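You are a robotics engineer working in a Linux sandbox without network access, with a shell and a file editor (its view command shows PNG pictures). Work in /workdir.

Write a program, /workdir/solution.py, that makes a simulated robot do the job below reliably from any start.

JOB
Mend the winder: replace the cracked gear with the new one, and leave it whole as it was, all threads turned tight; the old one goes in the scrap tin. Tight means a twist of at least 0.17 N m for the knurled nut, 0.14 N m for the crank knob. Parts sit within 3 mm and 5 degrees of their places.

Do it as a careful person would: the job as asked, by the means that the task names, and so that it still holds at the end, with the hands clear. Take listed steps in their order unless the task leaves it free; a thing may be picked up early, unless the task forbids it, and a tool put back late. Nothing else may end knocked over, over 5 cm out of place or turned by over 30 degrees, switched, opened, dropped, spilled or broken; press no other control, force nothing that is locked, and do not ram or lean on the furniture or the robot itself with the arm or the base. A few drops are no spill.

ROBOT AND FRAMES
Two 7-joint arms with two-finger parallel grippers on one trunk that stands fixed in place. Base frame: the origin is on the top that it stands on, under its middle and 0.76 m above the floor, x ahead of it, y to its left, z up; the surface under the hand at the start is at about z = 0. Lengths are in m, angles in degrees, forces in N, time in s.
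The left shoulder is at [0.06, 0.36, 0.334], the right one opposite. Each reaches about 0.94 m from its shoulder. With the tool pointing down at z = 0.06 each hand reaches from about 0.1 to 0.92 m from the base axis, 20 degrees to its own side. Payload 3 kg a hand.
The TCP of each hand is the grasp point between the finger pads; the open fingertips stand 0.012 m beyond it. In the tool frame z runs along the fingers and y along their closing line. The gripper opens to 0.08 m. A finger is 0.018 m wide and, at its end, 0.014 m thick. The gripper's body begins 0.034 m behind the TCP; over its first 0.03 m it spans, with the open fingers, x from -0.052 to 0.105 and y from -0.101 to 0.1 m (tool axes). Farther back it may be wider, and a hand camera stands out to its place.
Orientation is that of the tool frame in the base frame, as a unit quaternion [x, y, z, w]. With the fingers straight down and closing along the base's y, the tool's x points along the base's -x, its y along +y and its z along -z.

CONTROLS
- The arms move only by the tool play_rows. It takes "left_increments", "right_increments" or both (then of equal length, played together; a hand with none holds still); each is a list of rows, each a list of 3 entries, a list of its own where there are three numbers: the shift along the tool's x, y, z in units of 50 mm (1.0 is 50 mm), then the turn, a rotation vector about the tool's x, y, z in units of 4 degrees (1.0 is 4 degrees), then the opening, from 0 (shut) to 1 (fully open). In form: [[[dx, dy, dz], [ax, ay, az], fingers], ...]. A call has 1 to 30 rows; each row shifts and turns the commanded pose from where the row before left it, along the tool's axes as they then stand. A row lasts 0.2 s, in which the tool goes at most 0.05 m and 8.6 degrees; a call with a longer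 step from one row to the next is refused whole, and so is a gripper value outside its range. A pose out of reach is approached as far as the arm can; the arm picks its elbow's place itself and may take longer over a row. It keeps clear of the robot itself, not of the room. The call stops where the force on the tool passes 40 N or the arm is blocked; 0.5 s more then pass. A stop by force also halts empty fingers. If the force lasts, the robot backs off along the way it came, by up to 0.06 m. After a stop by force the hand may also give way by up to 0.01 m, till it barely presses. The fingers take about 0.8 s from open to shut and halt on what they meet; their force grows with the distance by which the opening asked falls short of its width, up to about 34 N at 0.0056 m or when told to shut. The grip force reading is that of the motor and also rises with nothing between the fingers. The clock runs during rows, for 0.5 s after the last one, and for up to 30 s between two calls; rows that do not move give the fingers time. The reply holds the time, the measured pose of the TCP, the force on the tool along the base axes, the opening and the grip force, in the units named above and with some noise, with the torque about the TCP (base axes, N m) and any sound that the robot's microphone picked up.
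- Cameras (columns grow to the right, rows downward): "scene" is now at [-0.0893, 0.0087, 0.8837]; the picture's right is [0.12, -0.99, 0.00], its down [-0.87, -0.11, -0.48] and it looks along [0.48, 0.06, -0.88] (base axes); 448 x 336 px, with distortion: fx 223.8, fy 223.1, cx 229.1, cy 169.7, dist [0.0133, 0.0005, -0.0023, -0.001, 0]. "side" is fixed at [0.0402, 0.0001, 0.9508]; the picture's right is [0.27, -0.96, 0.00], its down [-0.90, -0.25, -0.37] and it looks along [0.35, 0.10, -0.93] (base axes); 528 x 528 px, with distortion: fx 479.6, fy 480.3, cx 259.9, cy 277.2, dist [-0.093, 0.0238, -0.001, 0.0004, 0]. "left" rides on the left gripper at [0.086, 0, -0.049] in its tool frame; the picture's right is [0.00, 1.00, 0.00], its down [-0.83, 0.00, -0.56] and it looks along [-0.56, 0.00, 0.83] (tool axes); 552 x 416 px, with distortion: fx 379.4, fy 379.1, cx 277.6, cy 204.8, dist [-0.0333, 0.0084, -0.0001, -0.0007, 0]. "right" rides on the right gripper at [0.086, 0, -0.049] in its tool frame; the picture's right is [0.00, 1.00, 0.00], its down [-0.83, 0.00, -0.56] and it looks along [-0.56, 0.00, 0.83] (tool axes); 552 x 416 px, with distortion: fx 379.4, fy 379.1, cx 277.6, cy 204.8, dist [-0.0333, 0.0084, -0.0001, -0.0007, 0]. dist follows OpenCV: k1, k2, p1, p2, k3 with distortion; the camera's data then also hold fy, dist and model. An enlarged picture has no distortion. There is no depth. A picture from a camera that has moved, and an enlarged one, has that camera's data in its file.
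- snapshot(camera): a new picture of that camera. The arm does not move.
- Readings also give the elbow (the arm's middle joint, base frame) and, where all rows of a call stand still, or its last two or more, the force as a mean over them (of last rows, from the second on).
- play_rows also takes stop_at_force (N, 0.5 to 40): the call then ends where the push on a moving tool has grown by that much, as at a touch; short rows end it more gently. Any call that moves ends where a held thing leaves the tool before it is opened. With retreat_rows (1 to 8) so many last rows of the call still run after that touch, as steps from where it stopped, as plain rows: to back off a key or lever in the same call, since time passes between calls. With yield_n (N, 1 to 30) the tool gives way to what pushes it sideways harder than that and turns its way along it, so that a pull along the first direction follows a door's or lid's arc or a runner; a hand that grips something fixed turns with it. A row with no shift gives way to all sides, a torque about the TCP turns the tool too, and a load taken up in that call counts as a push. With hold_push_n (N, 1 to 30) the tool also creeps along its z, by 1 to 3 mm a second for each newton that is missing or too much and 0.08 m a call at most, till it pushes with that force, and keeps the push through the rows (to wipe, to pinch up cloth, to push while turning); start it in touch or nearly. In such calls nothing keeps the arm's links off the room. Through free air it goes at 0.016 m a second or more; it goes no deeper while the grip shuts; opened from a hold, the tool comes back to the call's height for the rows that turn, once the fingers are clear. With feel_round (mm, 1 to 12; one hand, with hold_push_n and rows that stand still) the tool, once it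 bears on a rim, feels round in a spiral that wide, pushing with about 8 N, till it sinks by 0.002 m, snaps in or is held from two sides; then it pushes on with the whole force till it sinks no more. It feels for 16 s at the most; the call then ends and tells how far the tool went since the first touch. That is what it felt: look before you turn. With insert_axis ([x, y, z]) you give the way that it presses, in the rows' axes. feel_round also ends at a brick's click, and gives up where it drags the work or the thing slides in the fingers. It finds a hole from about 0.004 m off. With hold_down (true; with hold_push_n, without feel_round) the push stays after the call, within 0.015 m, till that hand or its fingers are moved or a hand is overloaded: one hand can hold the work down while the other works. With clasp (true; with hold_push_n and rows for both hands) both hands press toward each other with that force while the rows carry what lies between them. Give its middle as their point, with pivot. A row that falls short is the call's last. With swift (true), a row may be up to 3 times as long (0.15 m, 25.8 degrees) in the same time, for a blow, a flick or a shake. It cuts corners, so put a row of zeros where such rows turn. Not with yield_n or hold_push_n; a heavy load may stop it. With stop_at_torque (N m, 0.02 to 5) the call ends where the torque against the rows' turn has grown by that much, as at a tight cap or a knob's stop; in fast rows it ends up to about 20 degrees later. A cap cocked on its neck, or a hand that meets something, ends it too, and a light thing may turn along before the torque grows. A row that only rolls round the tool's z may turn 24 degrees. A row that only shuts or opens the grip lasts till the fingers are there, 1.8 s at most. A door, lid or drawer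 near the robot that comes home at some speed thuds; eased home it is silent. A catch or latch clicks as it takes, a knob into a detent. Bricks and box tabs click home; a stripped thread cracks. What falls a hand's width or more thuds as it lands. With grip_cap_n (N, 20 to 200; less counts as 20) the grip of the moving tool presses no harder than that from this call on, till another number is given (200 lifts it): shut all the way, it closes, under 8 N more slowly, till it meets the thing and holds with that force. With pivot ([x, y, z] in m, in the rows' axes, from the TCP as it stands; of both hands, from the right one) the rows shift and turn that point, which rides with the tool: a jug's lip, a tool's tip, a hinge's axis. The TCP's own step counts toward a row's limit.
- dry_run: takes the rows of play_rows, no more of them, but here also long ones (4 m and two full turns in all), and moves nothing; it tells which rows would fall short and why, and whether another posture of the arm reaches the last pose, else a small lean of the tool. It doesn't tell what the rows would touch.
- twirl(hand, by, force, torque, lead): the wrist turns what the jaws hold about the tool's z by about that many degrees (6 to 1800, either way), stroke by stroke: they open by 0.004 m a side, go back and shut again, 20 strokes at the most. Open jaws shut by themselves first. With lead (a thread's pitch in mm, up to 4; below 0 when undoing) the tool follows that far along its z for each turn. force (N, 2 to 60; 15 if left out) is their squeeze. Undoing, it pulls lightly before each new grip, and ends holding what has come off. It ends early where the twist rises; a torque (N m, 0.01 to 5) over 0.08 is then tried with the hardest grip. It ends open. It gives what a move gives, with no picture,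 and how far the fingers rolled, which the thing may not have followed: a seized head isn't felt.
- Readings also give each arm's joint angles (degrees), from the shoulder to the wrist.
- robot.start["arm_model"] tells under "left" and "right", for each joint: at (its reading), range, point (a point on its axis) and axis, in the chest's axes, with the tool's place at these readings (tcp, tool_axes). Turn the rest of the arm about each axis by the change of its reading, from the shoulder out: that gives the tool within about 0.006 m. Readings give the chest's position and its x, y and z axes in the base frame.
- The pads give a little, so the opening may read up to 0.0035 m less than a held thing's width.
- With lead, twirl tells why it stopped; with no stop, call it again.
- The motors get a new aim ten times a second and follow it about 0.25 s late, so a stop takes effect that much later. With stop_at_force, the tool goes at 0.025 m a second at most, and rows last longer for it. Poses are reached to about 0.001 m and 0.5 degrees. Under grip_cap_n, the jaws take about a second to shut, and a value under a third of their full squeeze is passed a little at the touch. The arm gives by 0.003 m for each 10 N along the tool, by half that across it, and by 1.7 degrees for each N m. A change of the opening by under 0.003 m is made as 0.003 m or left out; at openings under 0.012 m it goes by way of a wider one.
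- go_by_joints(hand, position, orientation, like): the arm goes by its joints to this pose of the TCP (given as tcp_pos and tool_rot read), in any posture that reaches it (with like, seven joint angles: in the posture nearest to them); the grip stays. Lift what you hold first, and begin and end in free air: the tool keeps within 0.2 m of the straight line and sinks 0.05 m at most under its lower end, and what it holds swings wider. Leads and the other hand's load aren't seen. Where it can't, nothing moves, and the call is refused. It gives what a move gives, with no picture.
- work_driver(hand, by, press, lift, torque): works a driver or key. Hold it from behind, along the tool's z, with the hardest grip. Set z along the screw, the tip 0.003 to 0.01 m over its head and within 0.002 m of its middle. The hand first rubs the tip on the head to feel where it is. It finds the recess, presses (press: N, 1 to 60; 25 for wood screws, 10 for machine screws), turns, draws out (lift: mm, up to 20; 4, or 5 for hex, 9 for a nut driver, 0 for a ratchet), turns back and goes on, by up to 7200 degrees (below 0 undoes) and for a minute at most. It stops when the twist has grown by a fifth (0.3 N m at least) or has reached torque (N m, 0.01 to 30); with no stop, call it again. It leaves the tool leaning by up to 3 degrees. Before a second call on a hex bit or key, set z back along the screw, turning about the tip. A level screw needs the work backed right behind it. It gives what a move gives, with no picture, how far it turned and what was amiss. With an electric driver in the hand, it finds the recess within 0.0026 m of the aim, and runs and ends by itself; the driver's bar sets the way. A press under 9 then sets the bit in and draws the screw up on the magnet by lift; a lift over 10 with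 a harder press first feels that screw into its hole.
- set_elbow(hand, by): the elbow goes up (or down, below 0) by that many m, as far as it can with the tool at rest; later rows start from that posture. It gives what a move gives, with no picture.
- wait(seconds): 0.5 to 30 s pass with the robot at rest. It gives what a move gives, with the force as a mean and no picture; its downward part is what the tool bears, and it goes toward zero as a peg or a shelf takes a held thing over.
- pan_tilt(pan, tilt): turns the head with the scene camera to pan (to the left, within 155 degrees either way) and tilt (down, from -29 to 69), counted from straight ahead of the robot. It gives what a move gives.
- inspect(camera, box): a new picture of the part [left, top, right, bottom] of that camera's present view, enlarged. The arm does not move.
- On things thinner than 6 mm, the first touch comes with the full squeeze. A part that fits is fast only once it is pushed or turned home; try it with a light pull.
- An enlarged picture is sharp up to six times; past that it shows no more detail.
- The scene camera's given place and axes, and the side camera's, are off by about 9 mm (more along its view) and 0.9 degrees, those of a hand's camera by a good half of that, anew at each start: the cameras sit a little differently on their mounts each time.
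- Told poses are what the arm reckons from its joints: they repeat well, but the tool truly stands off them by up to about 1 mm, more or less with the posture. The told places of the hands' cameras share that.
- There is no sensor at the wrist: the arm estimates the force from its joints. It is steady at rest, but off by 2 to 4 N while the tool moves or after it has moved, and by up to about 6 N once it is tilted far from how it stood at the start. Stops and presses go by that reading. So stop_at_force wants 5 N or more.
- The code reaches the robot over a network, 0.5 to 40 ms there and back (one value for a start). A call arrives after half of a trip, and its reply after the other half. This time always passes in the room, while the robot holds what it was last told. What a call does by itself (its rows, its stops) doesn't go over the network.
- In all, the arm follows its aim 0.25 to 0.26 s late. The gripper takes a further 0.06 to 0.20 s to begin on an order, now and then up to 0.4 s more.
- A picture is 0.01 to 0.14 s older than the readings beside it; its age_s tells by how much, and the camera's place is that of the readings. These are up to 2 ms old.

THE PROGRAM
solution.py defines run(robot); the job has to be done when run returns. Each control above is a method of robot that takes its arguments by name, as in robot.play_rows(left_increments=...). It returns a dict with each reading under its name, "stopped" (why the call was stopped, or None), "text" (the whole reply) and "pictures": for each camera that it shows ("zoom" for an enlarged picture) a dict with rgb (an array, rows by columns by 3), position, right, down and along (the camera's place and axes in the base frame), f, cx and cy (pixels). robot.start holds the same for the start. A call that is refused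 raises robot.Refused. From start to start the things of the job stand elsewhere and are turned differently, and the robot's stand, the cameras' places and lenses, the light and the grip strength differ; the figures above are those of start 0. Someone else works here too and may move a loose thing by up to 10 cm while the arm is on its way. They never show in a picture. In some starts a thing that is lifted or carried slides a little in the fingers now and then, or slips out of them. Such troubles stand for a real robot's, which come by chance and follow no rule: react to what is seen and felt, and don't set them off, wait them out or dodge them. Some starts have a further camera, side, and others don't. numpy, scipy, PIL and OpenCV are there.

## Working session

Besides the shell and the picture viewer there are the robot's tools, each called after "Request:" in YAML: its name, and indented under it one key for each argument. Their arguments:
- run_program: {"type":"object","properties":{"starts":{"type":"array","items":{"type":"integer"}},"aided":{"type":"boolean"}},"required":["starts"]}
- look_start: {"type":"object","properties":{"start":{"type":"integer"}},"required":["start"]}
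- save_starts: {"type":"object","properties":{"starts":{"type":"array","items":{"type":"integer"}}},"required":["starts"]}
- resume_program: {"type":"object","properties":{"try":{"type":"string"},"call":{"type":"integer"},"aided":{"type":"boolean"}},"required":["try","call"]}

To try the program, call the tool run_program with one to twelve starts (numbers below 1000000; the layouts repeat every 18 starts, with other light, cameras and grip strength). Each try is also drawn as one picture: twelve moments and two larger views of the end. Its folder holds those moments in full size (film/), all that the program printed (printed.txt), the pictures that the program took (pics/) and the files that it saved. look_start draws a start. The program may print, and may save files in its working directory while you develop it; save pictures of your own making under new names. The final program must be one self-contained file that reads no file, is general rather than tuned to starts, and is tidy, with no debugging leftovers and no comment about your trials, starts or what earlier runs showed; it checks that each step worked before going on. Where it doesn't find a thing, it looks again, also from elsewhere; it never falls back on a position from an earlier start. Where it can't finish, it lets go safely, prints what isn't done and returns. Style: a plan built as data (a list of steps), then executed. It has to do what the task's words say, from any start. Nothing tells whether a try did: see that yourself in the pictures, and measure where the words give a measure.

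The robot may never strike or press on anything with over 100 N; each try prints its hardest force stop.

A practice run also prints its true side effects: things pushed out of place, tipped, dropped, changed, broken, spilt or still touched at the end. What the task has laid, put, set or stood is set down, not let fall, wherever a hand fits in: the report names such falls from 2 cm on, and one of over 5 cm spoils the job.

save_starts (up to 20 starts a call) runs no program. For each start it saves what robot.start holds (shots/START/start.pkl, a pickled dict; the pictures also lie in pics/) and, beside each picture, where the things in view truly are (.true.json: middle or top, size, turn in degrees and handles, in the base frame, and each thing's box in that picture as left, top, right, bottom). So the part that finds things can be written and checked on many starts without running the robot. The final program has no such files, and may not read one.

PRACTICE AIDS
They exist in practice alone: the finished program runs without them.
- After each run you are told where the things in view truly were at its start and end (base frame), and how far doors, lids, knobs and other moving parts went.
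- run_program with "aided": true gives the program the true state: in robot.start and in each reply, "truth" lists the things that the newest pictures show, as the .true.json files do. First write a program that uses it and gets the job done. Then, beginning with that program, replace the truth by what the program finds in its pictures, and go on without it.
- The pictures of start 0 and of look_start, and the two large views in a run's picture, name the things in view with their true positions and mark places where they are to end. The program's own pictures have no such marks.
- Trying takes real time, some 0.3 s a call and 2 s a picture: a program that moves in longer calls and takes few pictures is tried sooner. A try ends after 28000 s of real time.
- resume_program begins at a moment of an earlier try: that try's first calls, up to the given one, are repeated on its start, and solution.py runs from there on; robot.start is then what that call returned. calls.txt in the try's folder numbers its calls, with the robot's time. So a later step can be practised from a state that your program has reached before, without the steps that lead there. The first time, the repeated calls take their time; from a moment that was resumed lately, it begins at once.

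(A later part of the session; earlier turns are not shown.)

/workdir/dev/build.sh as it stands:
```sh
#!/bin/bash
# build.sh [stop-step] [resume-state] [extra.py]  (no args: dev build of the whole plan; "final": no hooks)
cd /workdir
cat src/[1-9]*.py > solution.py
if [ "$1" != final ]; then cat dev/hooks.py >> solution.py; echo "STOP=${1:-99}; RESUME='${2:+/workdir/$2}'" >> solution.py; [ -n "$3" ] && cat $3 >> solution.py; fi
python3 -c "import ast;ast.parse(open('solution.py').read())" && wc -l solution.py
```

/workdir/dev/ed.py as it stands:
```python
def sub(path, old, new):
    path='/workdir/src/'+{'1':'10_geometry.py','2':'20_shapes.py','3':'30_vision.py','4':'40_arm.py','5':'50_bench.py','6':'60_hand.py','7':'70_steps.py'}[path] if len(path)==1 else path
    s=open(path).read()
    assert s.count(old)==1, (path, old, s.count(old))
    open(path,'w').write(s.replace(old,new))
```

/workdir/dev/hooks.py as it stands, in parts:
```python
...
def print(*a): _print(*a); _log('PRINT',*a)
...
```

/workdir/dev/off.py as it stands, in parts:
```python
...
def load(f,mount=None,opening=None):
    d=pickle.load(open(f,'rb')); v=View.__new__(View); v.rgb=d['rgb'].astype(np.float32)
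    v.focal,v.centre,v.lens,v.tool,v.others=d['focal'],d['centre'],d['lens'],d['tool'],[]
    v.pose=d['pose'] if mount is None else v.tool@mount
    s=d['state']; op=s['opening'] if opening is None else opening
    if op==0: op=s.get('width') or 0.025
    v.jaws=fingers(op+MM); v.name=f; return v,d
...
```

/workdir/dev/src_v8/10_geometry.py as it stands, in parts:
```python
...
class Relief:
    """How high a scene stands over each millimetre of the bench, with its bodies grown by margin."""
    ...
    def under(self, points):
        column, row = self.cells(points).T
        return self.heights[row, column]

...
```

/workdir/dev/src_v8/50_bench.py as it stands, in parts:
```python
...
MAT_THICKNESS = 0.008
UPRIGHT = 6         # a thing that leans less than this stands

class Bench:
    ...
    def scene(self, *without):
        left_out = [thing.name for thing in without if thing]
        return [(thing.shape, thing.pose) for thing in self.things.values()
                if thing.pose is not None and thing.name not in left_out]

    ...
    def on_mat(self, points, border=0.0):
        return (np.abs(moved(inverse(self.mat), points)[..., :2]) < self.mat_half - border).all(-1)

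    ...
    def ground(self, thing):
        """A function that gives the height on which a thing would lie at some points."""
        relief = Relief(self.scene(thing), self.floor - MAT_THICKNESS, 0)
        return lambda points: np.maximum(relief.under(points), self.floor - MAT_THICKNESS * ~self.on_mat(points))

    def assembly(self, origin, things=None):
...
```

Request:
run_program:
  starts: [223]
  aided: true

```text
start 223: the program ran to its end; ended at 47 s after 35 calls; force stops 0; side effects: none; picture: runs/043_start223/film.png
truly, at the start (base frame, m): large gear middle [0.305, 0.08, 0.047], turned -90.0 degrees; new gear middle [0.168, -0.124, 0.018], turned 7.0 degrees; bridge plate middle [0.305, 0.13, 0.051], turned -90.0 degrees; crank middle [0.305, 0.055, 0.081], turned -90.0 degrees; winding cone middle [0.305, 0.194, 0.105], turned -90.0 degrees; knurled nut middle [0.305, 0.262, 0.062], turned -90.0 degrees; knurled nut middle [0.305, -0.002, 0.062], turned -90.0 degrees; crank knob middle [0.305, 0.08, 0.08], turned -90.0 degrees; cracked gear middle [0.305, 0.151, 0.034], turned -90.0 degrees; scrap tin top [0.395, -0.145, 0.012], turned -90.0 degrees; adapter plug middle [0.777, -0.225, 0.279], turned -90.0 degrees; adapter cord middle [0.779, -0.221, 0.23]; string loop middle [0.798, -0.067, 0.439]; adapter switch middle [0.771, -0.202, 0.16], slid to -0.0 (shut 0.0, open 0.002); wide cable plug middle [0.727, -0.208, 0.124], turned -90.0 degrees; bottle cap middle [0.609, 0.505, 0.185], turned -78.0 degrees
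truly, at the end (base frame, m): large gear middle [0.305, 0.08, 0.047], turned -90.0 degrees; new gear middle [0.168, -0.124, 0.018], turned 7.0 degrees; bridge plate middle [0.305, 0.13, 0.051], turned -90.0 degrees; crank middle [0.305, 0.055, 0.081], turned -90.0 degrees; winding cone middle [0.305, 0.194, 0.105], turned -90.0 degrees; knurled nut middle [0.305, 0.262, 0.062], turned -90.0 degrees; knurled nut middle [0.305, -0.002, 0.062], turned -90.0 degrees; crank knob middle [0.305, 0.08, 0.08], turned -90.0 degrees; cracked gear middle [0.305, 0.151, 0.034], turned -90.0 degrees; scrap tin top [0.395, -0.145, 0.012], turned -90.0 degrees; scrap tin middle [0.395, -0.145, 0.019], turned -90.0 degrees; charging cable plug middle [0.275, -0.298, 0.003], turned -54.0 degrees; charging cable middle [0.415, -0.359, 0.014]; wrist strap middle [0.226, -0.28, 0.002]; power bank middle [0.311, -0.365, 0.012], turned -101.0 degrees; insulated flask middle [0.578, -0.353, 0.061], turned -98.0 degrees
truly, parts that move: adapter switch slides from 0 (shut) to 2 (open) mm: -0 at the start, -0 to -0 on the way, -0 at the end
the winder is mended
```

```bash
cd /workdir && dev/build.sh 5 && python3 - <<'EOF'
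import glob,pickle,numpy as np
rows=[]
for f in sorted(glob.glob('runs/0[34]*/state_03.pkl')):
    s=pickle.load(open(f,'rb')); b=s['things']['base']['pose']; m=s['mat']; h=s['mat_half']
    rows.append([(m[0,3]-h[0]-b[0,3])*1e3,(m[0,3]+h[0]-b[0,3])*1e3,(m[1,3]-h[1]-b[1,3])*1e3,(m[1,3]+h[1]-b[1,3])*1e3,np.degrees(np.arctan2(m[1,0],m[0,0]))])
    if '043' in f: print(f,np.round(rows[-1],1))
r=np.array(rows); print(len(r)); print(np.round(np.percentile(r,[0,10,50,90,100],axis=0),1))
EOF
```

```text
2146 solution.py
runs/043_start223/state_03.pkl [-137.2  173.1 -343.9  350.3    0.4]
59
[[-1.468e+02  1.716e+02 -3.605e+02  3.411e+02 -9.000e-01]
 [-1.453e+02  1.743e+02 -3.552e+02  3.460e+02 -4.000e-01]
 [-1.419e+02  1.785e+02 -3.514e+02  3.518e+02  2.000e-01]
 [-1.368e+02  1.815e+02 -3.476e+02  3.591e+02  1.200e+00]
 [-1.351e+02  1.869e+02 -3.439e+02  3.599e+02  1.600e+00]]
```

Request:
run_program:
  starts: [223]
  aided: true

```text
start 223: the program ran to its end; ended at 60 s after 44 calls; force stops 0; side effects: none; picture: runs/044_start223/film.png
truly, at the start (base frame, m): large gear middle [0.305, 0.08, 0.047], turned -90.0 degrees; new gear middle [0.168, -0.124, 0.018], turned 7.0 degrees; bridge plate middle [0.305, 0.13, 0.051], turned -90.0 degrees; crank middle [0.305, 0.055, 0.081], turned -90.0 degrees; winding cone middle [0.305, 0.194, 0.105], turned -90.0 degrees; knurled nut middle [0.305, 0.262, 0.062], turned -90.0 degrees; knurled nut middle [0.305, -0.002, 0.062], turned -90.0 degrees; crank knob middle [0.305, 0.08, 0.08], turned -90.0 degrees; cracked gear middle [0.305, 0.151, 0.034], turned -90.0 degrees; scrap tin top [0.395, -0.145, 0.012], turned -90.0 degrees; adapter plug middle [0.777, -0.225, 0.279], turned -90.0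 degrees; adapter cord middle [0.779, -0.221, 0.23]; string loop middle [0.798, -0.067, 0.439]; adapter switch middle [0.771, -0.202, 0.16], slid to -0.0 (shut 0.0, open 0.002); wide cable plug middle [0.727, -0.208, 0.124], turned -90.0 degrees; bottle cap middle [0.609, 0.505, 0.185], turned -78.0 degrees
truly, at the end (base frame, m): large gear middle [0.305, 0.08, 0.047], turned -90.0 degrees; new gear middle [0.168, -0.124, 0.018], turned 7.0 degrees; bridge plate middle [0.305, 0.13, 0.051], turned -90.0 degrees; crank middle [0.305, 0.055, 0.081], turned -90.0 degrees; winding cone middle [0.305, 0.194, 0.105], turned -90.0 degrees; knurled nut middle [0.305, 0.262, 0.062], turned -90.0 degrees; knurled nut middle [0.305, -0.002, 0.062], turned -90.0 degrees; crank knob middle [0.305, 0.08, 0.08], turned -90.0 degrees; cracked gear middle [0.305, 0.151, 0.034], turned -90.0 degrees; scrap tin top [0.395, -0.145, 0.012], turned -90.0 degrees; wrist strap middle [0.226, -0.28, 0.002]; charging cable plug middle [0.275, -0.298, 0.003], turned -54.0 degrees; scrap tin middle [0.395, -0.145, 0.019], turned -90.0 degrees; power bank middle [0.311, -0.365, 0.012], turned -101.0 degrees; winder base middle [0.305, 0.13, 0.068], turned -90.0 degrees; work board middle [0.325, 0.13, 0.004], turned -90.0 degrees
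truly, parts that move: adapter switch slides from 0 (shut) to 2 (open) mm: -0 at the start, -0 to -0 on the way, -0 at the end
the winder is mended
```

```bash
cd /workdir && sed -n '/STEP 4/,$p' runs/044_start223/log.txt | grep -v "play\|dry:" | cut -c1-260 | awk 'NR<=12 || /OK|PRINT|UNTW/' | head -30
```

```text
[  57   48 c35] === STEP 4 find new gear
[  61   52 c38] 012_scan_new_gear [('[ 162.6 -121.4    0. ] y17.1 l0.0', 0.41), ('[ 171.8 -124.4    8. ] y17.1 l0.0', 0.35), ('[ 196.5 -136.5    8. ] y0.0 l0.0', 0.25), ('[ 196.4 -121.1    8. ] y0.0 l0.0', 0.24)]  1.3s
[  68   58 c41] 013_new_gear NOT SEEN sup [0.3] [ 162.6 -121.4    0. ] y17.1 l0.0 d [0. 0. 0.] y-0.0 l0.0 base d [0. 0. 0.] y-0.0 TRUE [0.168, -0.124, 0.018] y7.0 t0 [0.008, 0.029] 1.5s
[  71   60 c44] 014_new_gear OK sup [0.92] [ 168.  -123.7    8. ] y19.1 l0.0 d [-3.4  1.8  0. ] y2.0 l0.0 base d [0. 0. 0.] y-0.0 TRUE [0.168, -0.124, 0.018] y7.0 t0 [0.008, 0.029] 1.5s
[  71   60 c44] PRINT the winder is mended
```

```bash
cd /workdir && cat > /tmp/fix.py <<'EOF'
exec(open('dev/ed.py').read())
sub('5', '''        relief = Relief(self.scene(thing), self.floor - MAT_THICKNESS, 0)
        return lambda points: np.maximum(relief.under(points), self.floor - MAT_THICKNESS * ~self.on_mat(points))
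''', '''        top = self.floor - MAT_THICKNESS
        relief = Relief(self.scene(thing), top, 0)
        return lambda points: np.maximum(relief.under(points), top + MAT_THICKNESS * self.on_mat(points, -OVERHANG))
''')
sub('5', '''UPRIGHT = 6  ''', '''OVERHANG = 0.01     # a thing whose middle lies this far beyond the mat's edge still rests on the mat
UPRIGHT = 6  ''')
EOF
python3 /tmp/fix.py && sed -n 1,10p src/50_bench.py && dev/build.sh 5
```

```text
# ---------------------------------------------------------------- what is known of the bench

MAT_THICKNESS = 0.008
OVERHANG = 0.01     # a thing whose middle lies this far beyond the mat's edge still rests on the mat
UPRIGHT = 6         # a thing that leans less than this stands


class Bench:
2148 solution.py
```

Request:
run_program:
  starts: [223,241,212,230]
  aided: true

```text
start 223: the program ran to its end; ended at 59 s after 41 calls; force stops 0; side effects: none; picture: runs/045_start223/film.png
truly, at the start (base frame, m): large gear middle [0.305, 0.08, 0.047], turned -90.0 degrees; new gear middle [0.168, -0.124, 0.018], turned 7.0 degrees; bridge plate middle [0.305, 0.13, 0.051], turned -90.0 degrees; crank middle [0.305, 0.055, 0.081], turned -90.0 degrees; winding cone middle [0.305, 0.194, 0.105], turned -90.0 degrees; knurled nut middle [0.305, 0.262, 0.062], turned -90.0 degrees; knurled nut middle [0.305, -0.002, 0.062], turned -90.0 degrees; crank knob middle [0.305, 0.08, 0.08], turned -90.0 degrees; cracked gear middle [0.305, 0.151, 0.034], turned -90.0 degrees; scrap tin top [0.395, -0.145, 0.012], turned -90.0 degrees; adapter plug middle [0.777, -0.225, 0.279], turned -90.0 degrees; adapter cord middle [0.779, -0.221, 0.23]; string loop middle [0.798, -0.067, 0.439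]; adapter switch middle [0.771, -0.202, 0.16], slid to -0.0 (shut 0.0, open 0.002); wide cable plug middle [0.727, -0.208, 0.124], turned -90.0 degrees; bottle cap middle [0.609, 0.505, 0.185], turned -78.0 degrees
truly, at the end (base frame, m): large gear middle [0.305, 0.08, 0.047], turned -90.0 degrees; new gear middle [0.168, -0.124, 0.018], turned 7.0 degrees; bridge plate middle [0.305, 0.13, 0.051], turned -90.0 degrees; crank middle [0.305, 0.055, 0.081], turned -90.0 degrees; winding cone middle [0.305, 0.194, 0.105], turned -90.0 degrees; knurled nut middle [0.305, 0.262, 0.062], turned -90.0 degrees; knurled nut middle [0.305, -0.002, 0.062], turned -90.0 degrees; crank knob middle [0.305, 0.08, 0.08], turned -90.0 degrees; cracked gear middle [0.305, 0.151, 0.034], turned -90.0 degrees; scrap tin top [0.395, -0.145, 0.012], turned -90.0 degrees; wrist strap middle [0.226, -0.28, 0.002]; charging cable plug middle [0.275, -0.298, 0.003], turned -54.0 degrees; scrap tin middle [0.395, -0.145, 0.019], turned -90.0 degrees; power bank middle [0.311, -0.365, 0.012], turned -101.0 degrees; winder base middle [0.305, 0.13, 0.068], turned -90.0 degrees; work board middle [0.325, 0.13, 0.004], turned -90.0 degrees
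truly, parts that move: adapter switch slides from 0 (shut) to 2 (open) mm: -0 at the start, -0 to -0 on the way, -0 at the end
the winder is mended

start 241: the program ran to its end; ended at 60 s after 41 calls; force stops 0; side effects: none; picture: runs/045_start241/film.png
truly, at the start (base frame, m): large gear middle [0.305, 0.08, 0.047], turned -90.0 degrees; new gear middle [0.168, -0.124, 0.018], turned 7.0 degrees; bridge plate middle [0.305, 0.13, 0.051], turned -90.0 degrees; crank middle [0.305, 0.055, 0.081], turned -90.0 degrees; winding cone middle [0.305, 0.194, 0.105], turned -90.0 degrees; knurled nut middle [0.305, 0.262, 0.062], turned -90.0 degrees; knurled nut middle [0.305, -0.002, 0.062], turned -90.0 degrees; crank knob middle [0.305, 0.08, 0.08], turned -90.0 degrees; cracked gear middle [0.305, 0.151, 0.034], turned -90.0 degrees; scrap tin top [0.395, -0.145, 0.012], turned -90.0 degrees; string loop middle [0.798, -0.067, 0.439]; string knot middle [0.793, -0.064, 0.335]; adapter plug middle [0.777, -0.225, 0.279], turned -90.0 degrees; bottle cap middle [0.609, 0.505, 0.185], turned -78.0 degrees; adapter cord middle [0.779, -0.221, 0.23]; butterfly ornament middle [0.795, 0.353, 0.295], turned -90.0 degrees
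truly, at the end (base frame, m): large gear middle [0.305, 0.08, 0.047], turned -90.0 degrees; new gear middle [0.168, -0.124, 0.018], turned 7.0 degrees; bridge plate middle [0.305, 0.13, 0.051], turned -90.0 degrees; crank middle [0.305, 0.055, 0.081], turned -90.0 degrees; winding cone middle [0.305, 0.194, 0.105], turned -90.0 degrees; knurled nut middle [0.305, 0.262, 0.062], turned -90.0 degrees; knurled nut middle [0.305, -0.002, 0.062], turned -90.0 degrees; crank knob middle [0.305, 0.08, 0.08], turned -90.0 degrees; cracked gear middle [0.305, 0.151, 0.034], turned -90.0 degrees; scrap tin top [0.395, -0.145, 0.012], turned -90.0 degrees; wrist strap middle [0.226, -0.28, 0.002]; charging cable plug middle [0.275, -0.298, 0.003], turned -54.0 degrees; scrap tin middle [0.395, -0.145, 0.019], turned -90.0 degrees; power bank middle [0.311, -0.365, 0.012], turned -101.0 degrees; winder base middle [0.305, 0.13, 0.068], turned -90.0 degrees; work board middle [0.325, 0.13, 0.004], turned -90.0 degrees
truly, parts that move: clip jaw turns from -18 (shut) to 28 (open) degrees: 1.9 at the start, 1.9 to 1.9 on the way, 1.9 at the end; adapter switch slides from 0 (shut) to 2 (open) mm: -0 at the start, -0 to -0 on the way, -0 at the end
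the winder is mended

start 212: the program ran to its end; ended at 60 s after 41 calls; force stops 0; side effects: none; picture: runs/045_start212/film.png
truly, at the start (base frame, m): large gear middle [0.355, 0.03, 0.047], turned -90.0 degrees; new gear middle [0.217, -0.156, 0.018], turned 2.0 degrees; bridge plate middle [0.355, 0.08, 0.051], turned -90.0 degrees; crank middle [0.355, 0.005, 0.081], turned -90.0 degrees; winding cone middle [0.355, 0.144, 0.105], turned -90.0 degrees; knurled nut middle [0.355, 0.212, 0.062], turned -90.0 degrees; knurled nut middle [0.355, -0.052, 0.062], turned -90.0 degrees; crank knob middle [0.355, 0.03, 0.08], turned -90.0 degrees; cracked gear middle [0.355, 0.101, 0.034], turned -90.0 degrees; scrap tin top [0.445, -0.195, 0.012], turned -90.0 degrees; bottle cap middle [0.659, 0.455, 0.185], turned -78.0 degrees; aerial cable end middle [0.831, 0.117, 0.363]; adapter cord middle [0.829, -0.271, 0.23]; water bottle middle [0.659, 0.455, 0.094], turned -78.0 degrees; wide cable plug middle [0.777, -0.258, 0.124], turned -90.0 degrees; scrap tin middle [0.445, -0.195, 0.019], turned -90.0 degrees
truly, at the end (base frame, m): large gear middle [0.355, 0.03, 0.047], turned -90.0 degrees; new gear middle [0.217, -0.156, 0.018], turned 2.0 degrees; bridge plate middle [0.355, 0.08, 0.051], turned -90.0 degrees; crank middle [0.355, 0.005, 0.081], turned -90.0 degrees; winding cone middle [0.355, 0.144, 0.105], turned -90.0 degrees; knurled nut middle [0.355, 0.212, 0.062], turned -90.0 degrees; knurled nut middle [0.355, -0.052, 0.062], turned -90.0 degrees; crank knob middle [0.355, 0.03, 0.08], turned -90.0 degrees; cracked gear middle [0.355, 0.101, 0.034], turned -90.0 degrees; scrap tin top [0.445, -0.195,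 0.012], turned -90.0 degrees; wrist strap middle [0.276, -0.33, 0.002]; charging cable plug middle [0.325, -0.348, 0.003], turned -54.0 degrees; scrap tin middle [0.445, -0.195, 0.019], turned -90.0 degrees; winder base middle [0.355, 0.08, 0.068], turned -90.0 degrees; work board middle [0.375, 0.08, 0.004], turned -90.0 degrees; power bank middle [0.361, -0.415, 0.012], turned -101.0 degrees
truly, parts that move: adapter switch slides from 0 (shut) to 2 (open) mm: -0 at the start, -0 to -0 on the way, -0 at the end
the winder is mended

start 230: the program ran to its end; ended at 59 s after 41 calls; force stops 0; side effects: none; picture: runs/045_start230/film.png
truly, at the start (base frame, m): large gear middle [0.355, 0.03, 0.047], turned -90.0 degrees; new gear middle [0.217, -0.156, 0.018], turned 2.0 degrees; bridge plate middle [0.355, 0.08, 0.051], turned -90.0 degrees; crank middle [0.355, 0.005, 0.081], turned -90.0 degrees; winding cone middle [0.355, 0.144, 0.105], turned -90.0 degrees; knurled nut middle [0.355, 0.212, 0.062], turned -90.0 degrees; knurled nut middle [0.355, -0.052, 0.062], turned -90.0 degrees; crank knob middle [0.355, 0.03, 0.08], turned -90.0 degrees; cracked gear middle [0.355, 0.101, 0.034], turned -90.0 degrees; scrap tin top [0.445, -0.195, 0.012], turned -90.0 degrees; aerial cable end middle [0.831, 0.117, 0.363]; bottle cap middle [0.659, 0.455, 0.185], turned -78.0 degrees; string loop middle [0.848, -0.117, 0.439]; winder leaflet middle [0.655, 0.048, 0.133], turned -90.0 degrees; adapter cord middle [0.829, -0.271, 0.23]; clip jaw middle [0.838, 0.013, 0.346], turned to 1.9 degrees (shut -18.0, open 28.0)
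truly, at the end (base frame, m): large gear middle [0.355, 0.03, 0.047], turned -90.0 degrees; new gear middle [0.217, -0.156, 0.018], turned 2.0 degrees; bridge plate middle [0.355, 0.08, 0.051], turned -90.0 degrees; crank middle [0.355, 0.005, 0.081], turned -90.0 degrees; winding cone middle [0.355, 0.144, 0.105], turned -90.0 degrees; knurled nut middle [0.355, 0.212, 0.062], turned -90.0 degrees; knurled nut middle [0.355, -0.052, 0.062], turned -90.0 degrees; crank knob middle [0.355, 0.03, 0.08], turned -90.0 degrees; cracked gear middle [0.355, 0.101, 0.034], turned -90.0 degrees; scrap tin top [0.445, -0.195, 0.012], turned -90.0 degrees; wrist strap middle [0.276, -0.33, 0.002]; charging cable plug middle [0.325, -0.348, 0.003], turned -54.0 degrees; scrap tin middle [0.445, -0.195, 0.019], turned -90.0 degrees; winder base middle [0.355, 0.08, 0.068], turned -90.0 degrees; work board middle [0.375, 0.08, 0.004], turned -90.0 degrees; power bank middle [0.361, -0.415, 0.012], turned -101.0 degrees
truly, parts that move: clip jaw turns from -18 (shut) to 28 (open) degrees: 1.9 at the start, 1.9 to 1.9 on the way, 1.9 at the end; adapter switch slides from 0 (shut) to 2 (open) mm: -0 at the start, -0 to -0 on the way, -0 at the end
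the winder is mended
```

```bash
cd /workdir && for d in runs/045_*; do echo $d; sed -n '/STEP 4/,$p' $d/log.txt | grep "new_gear" | cut -c1-130; done; dev/build.sh final; awk 'length>120' solution.py | wc -l; diff solution.py dev/sol_final_a.py; cp solution.py dev/sol_final_b.py; cp -r src dev/src_v9
```

```text
runs/045_start212
[  82   54 c38] 012_scan_new_gear [('[ 217.9 -153.3    7.6] y17.1 l0.0', 0.39), ('[ 236.2 -178.1    7.6] y0.0 l0.0', 0.28), ('[ 24
[  90   60 c41] 013_new_gear OK sup [0.93] [ 216.6 -155.4    7.6] y15.3 l0.0 d [-1.8 -1.6  0. ] y-1.8 l0.0 base d [-0.  0.  0.] y0
runs/045_start223
[  77   52 c38] 012_scan_new_gear [('[ 168.7 -124.3    7.9] y17.1 l0.0', 0.41), ('[ 168.7 -121.2    7.9] y17.1 l0.0', 0.37), ('[ 1
[  85   59 c41] 013_new_gear OK sup [0.92] [ 167.9 -123.7    7.9] y19.2 l0.0 d [-0.6  0.8  0. ] y2.1 l0.0 base d [0. 0. 0.] y-0.0 
runs/045_start230
[  80   52 c38] 012_scan_new_gear [('[ 217.2 -155.4    7.8] y17.1 l0.0', 0.41), ('[ 235.6 -180.1    7.8] y0.0 l0.0', 0.28), ('[ 24
[  89   59 c41] 013_new_gear OK sup [0.92] [ 216.7 -156.9    7.8] y15.3 l0.0 d [-0.9 -1.3  0. ] y-1.8 l0.0 base d [0. 0. 0.] y0.0 
runs/045_start241
[  81   54 c38] 012_scan_new_gear [('[ 166.7 -124.2    8. ] y17.1 l0.0', 0.4), ('[ 169.8 -127.3    8. ] y17.1 l0.0', 0.36), ('[ 19
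[  89   60 c41] 013_new_gear OK sup [0.93] [ 167.9 -123.9    8. ] y19.4 l0.0 d [ 1.2 -0.   0. ] y2.3 l0.0 base d [0. 0. 0.] y0.0 T
2009 solution.py
0
890d889
< OVERHANG = 0.01     # a thing whose middle lies this far beyond the mat's edge still rests on the mat
947,949c946,947
<         top = self.floor - MAT_THICKNESS
<         relief = Relief(self.scene(thing), top, 0)
<         return lambda points: np.maximum(relief.under(points), top + MAT_THICKNESS * self.on_mat(points, -OVERHANG))
---
>         relief = Relief(self.scene(thing), self.floor - MAT_THICKNESS, 0)
>         return lambda points: np.maximum(relief.under(points), self.floor - MAT_THICKNESS * ~self.on_mat(points))
```

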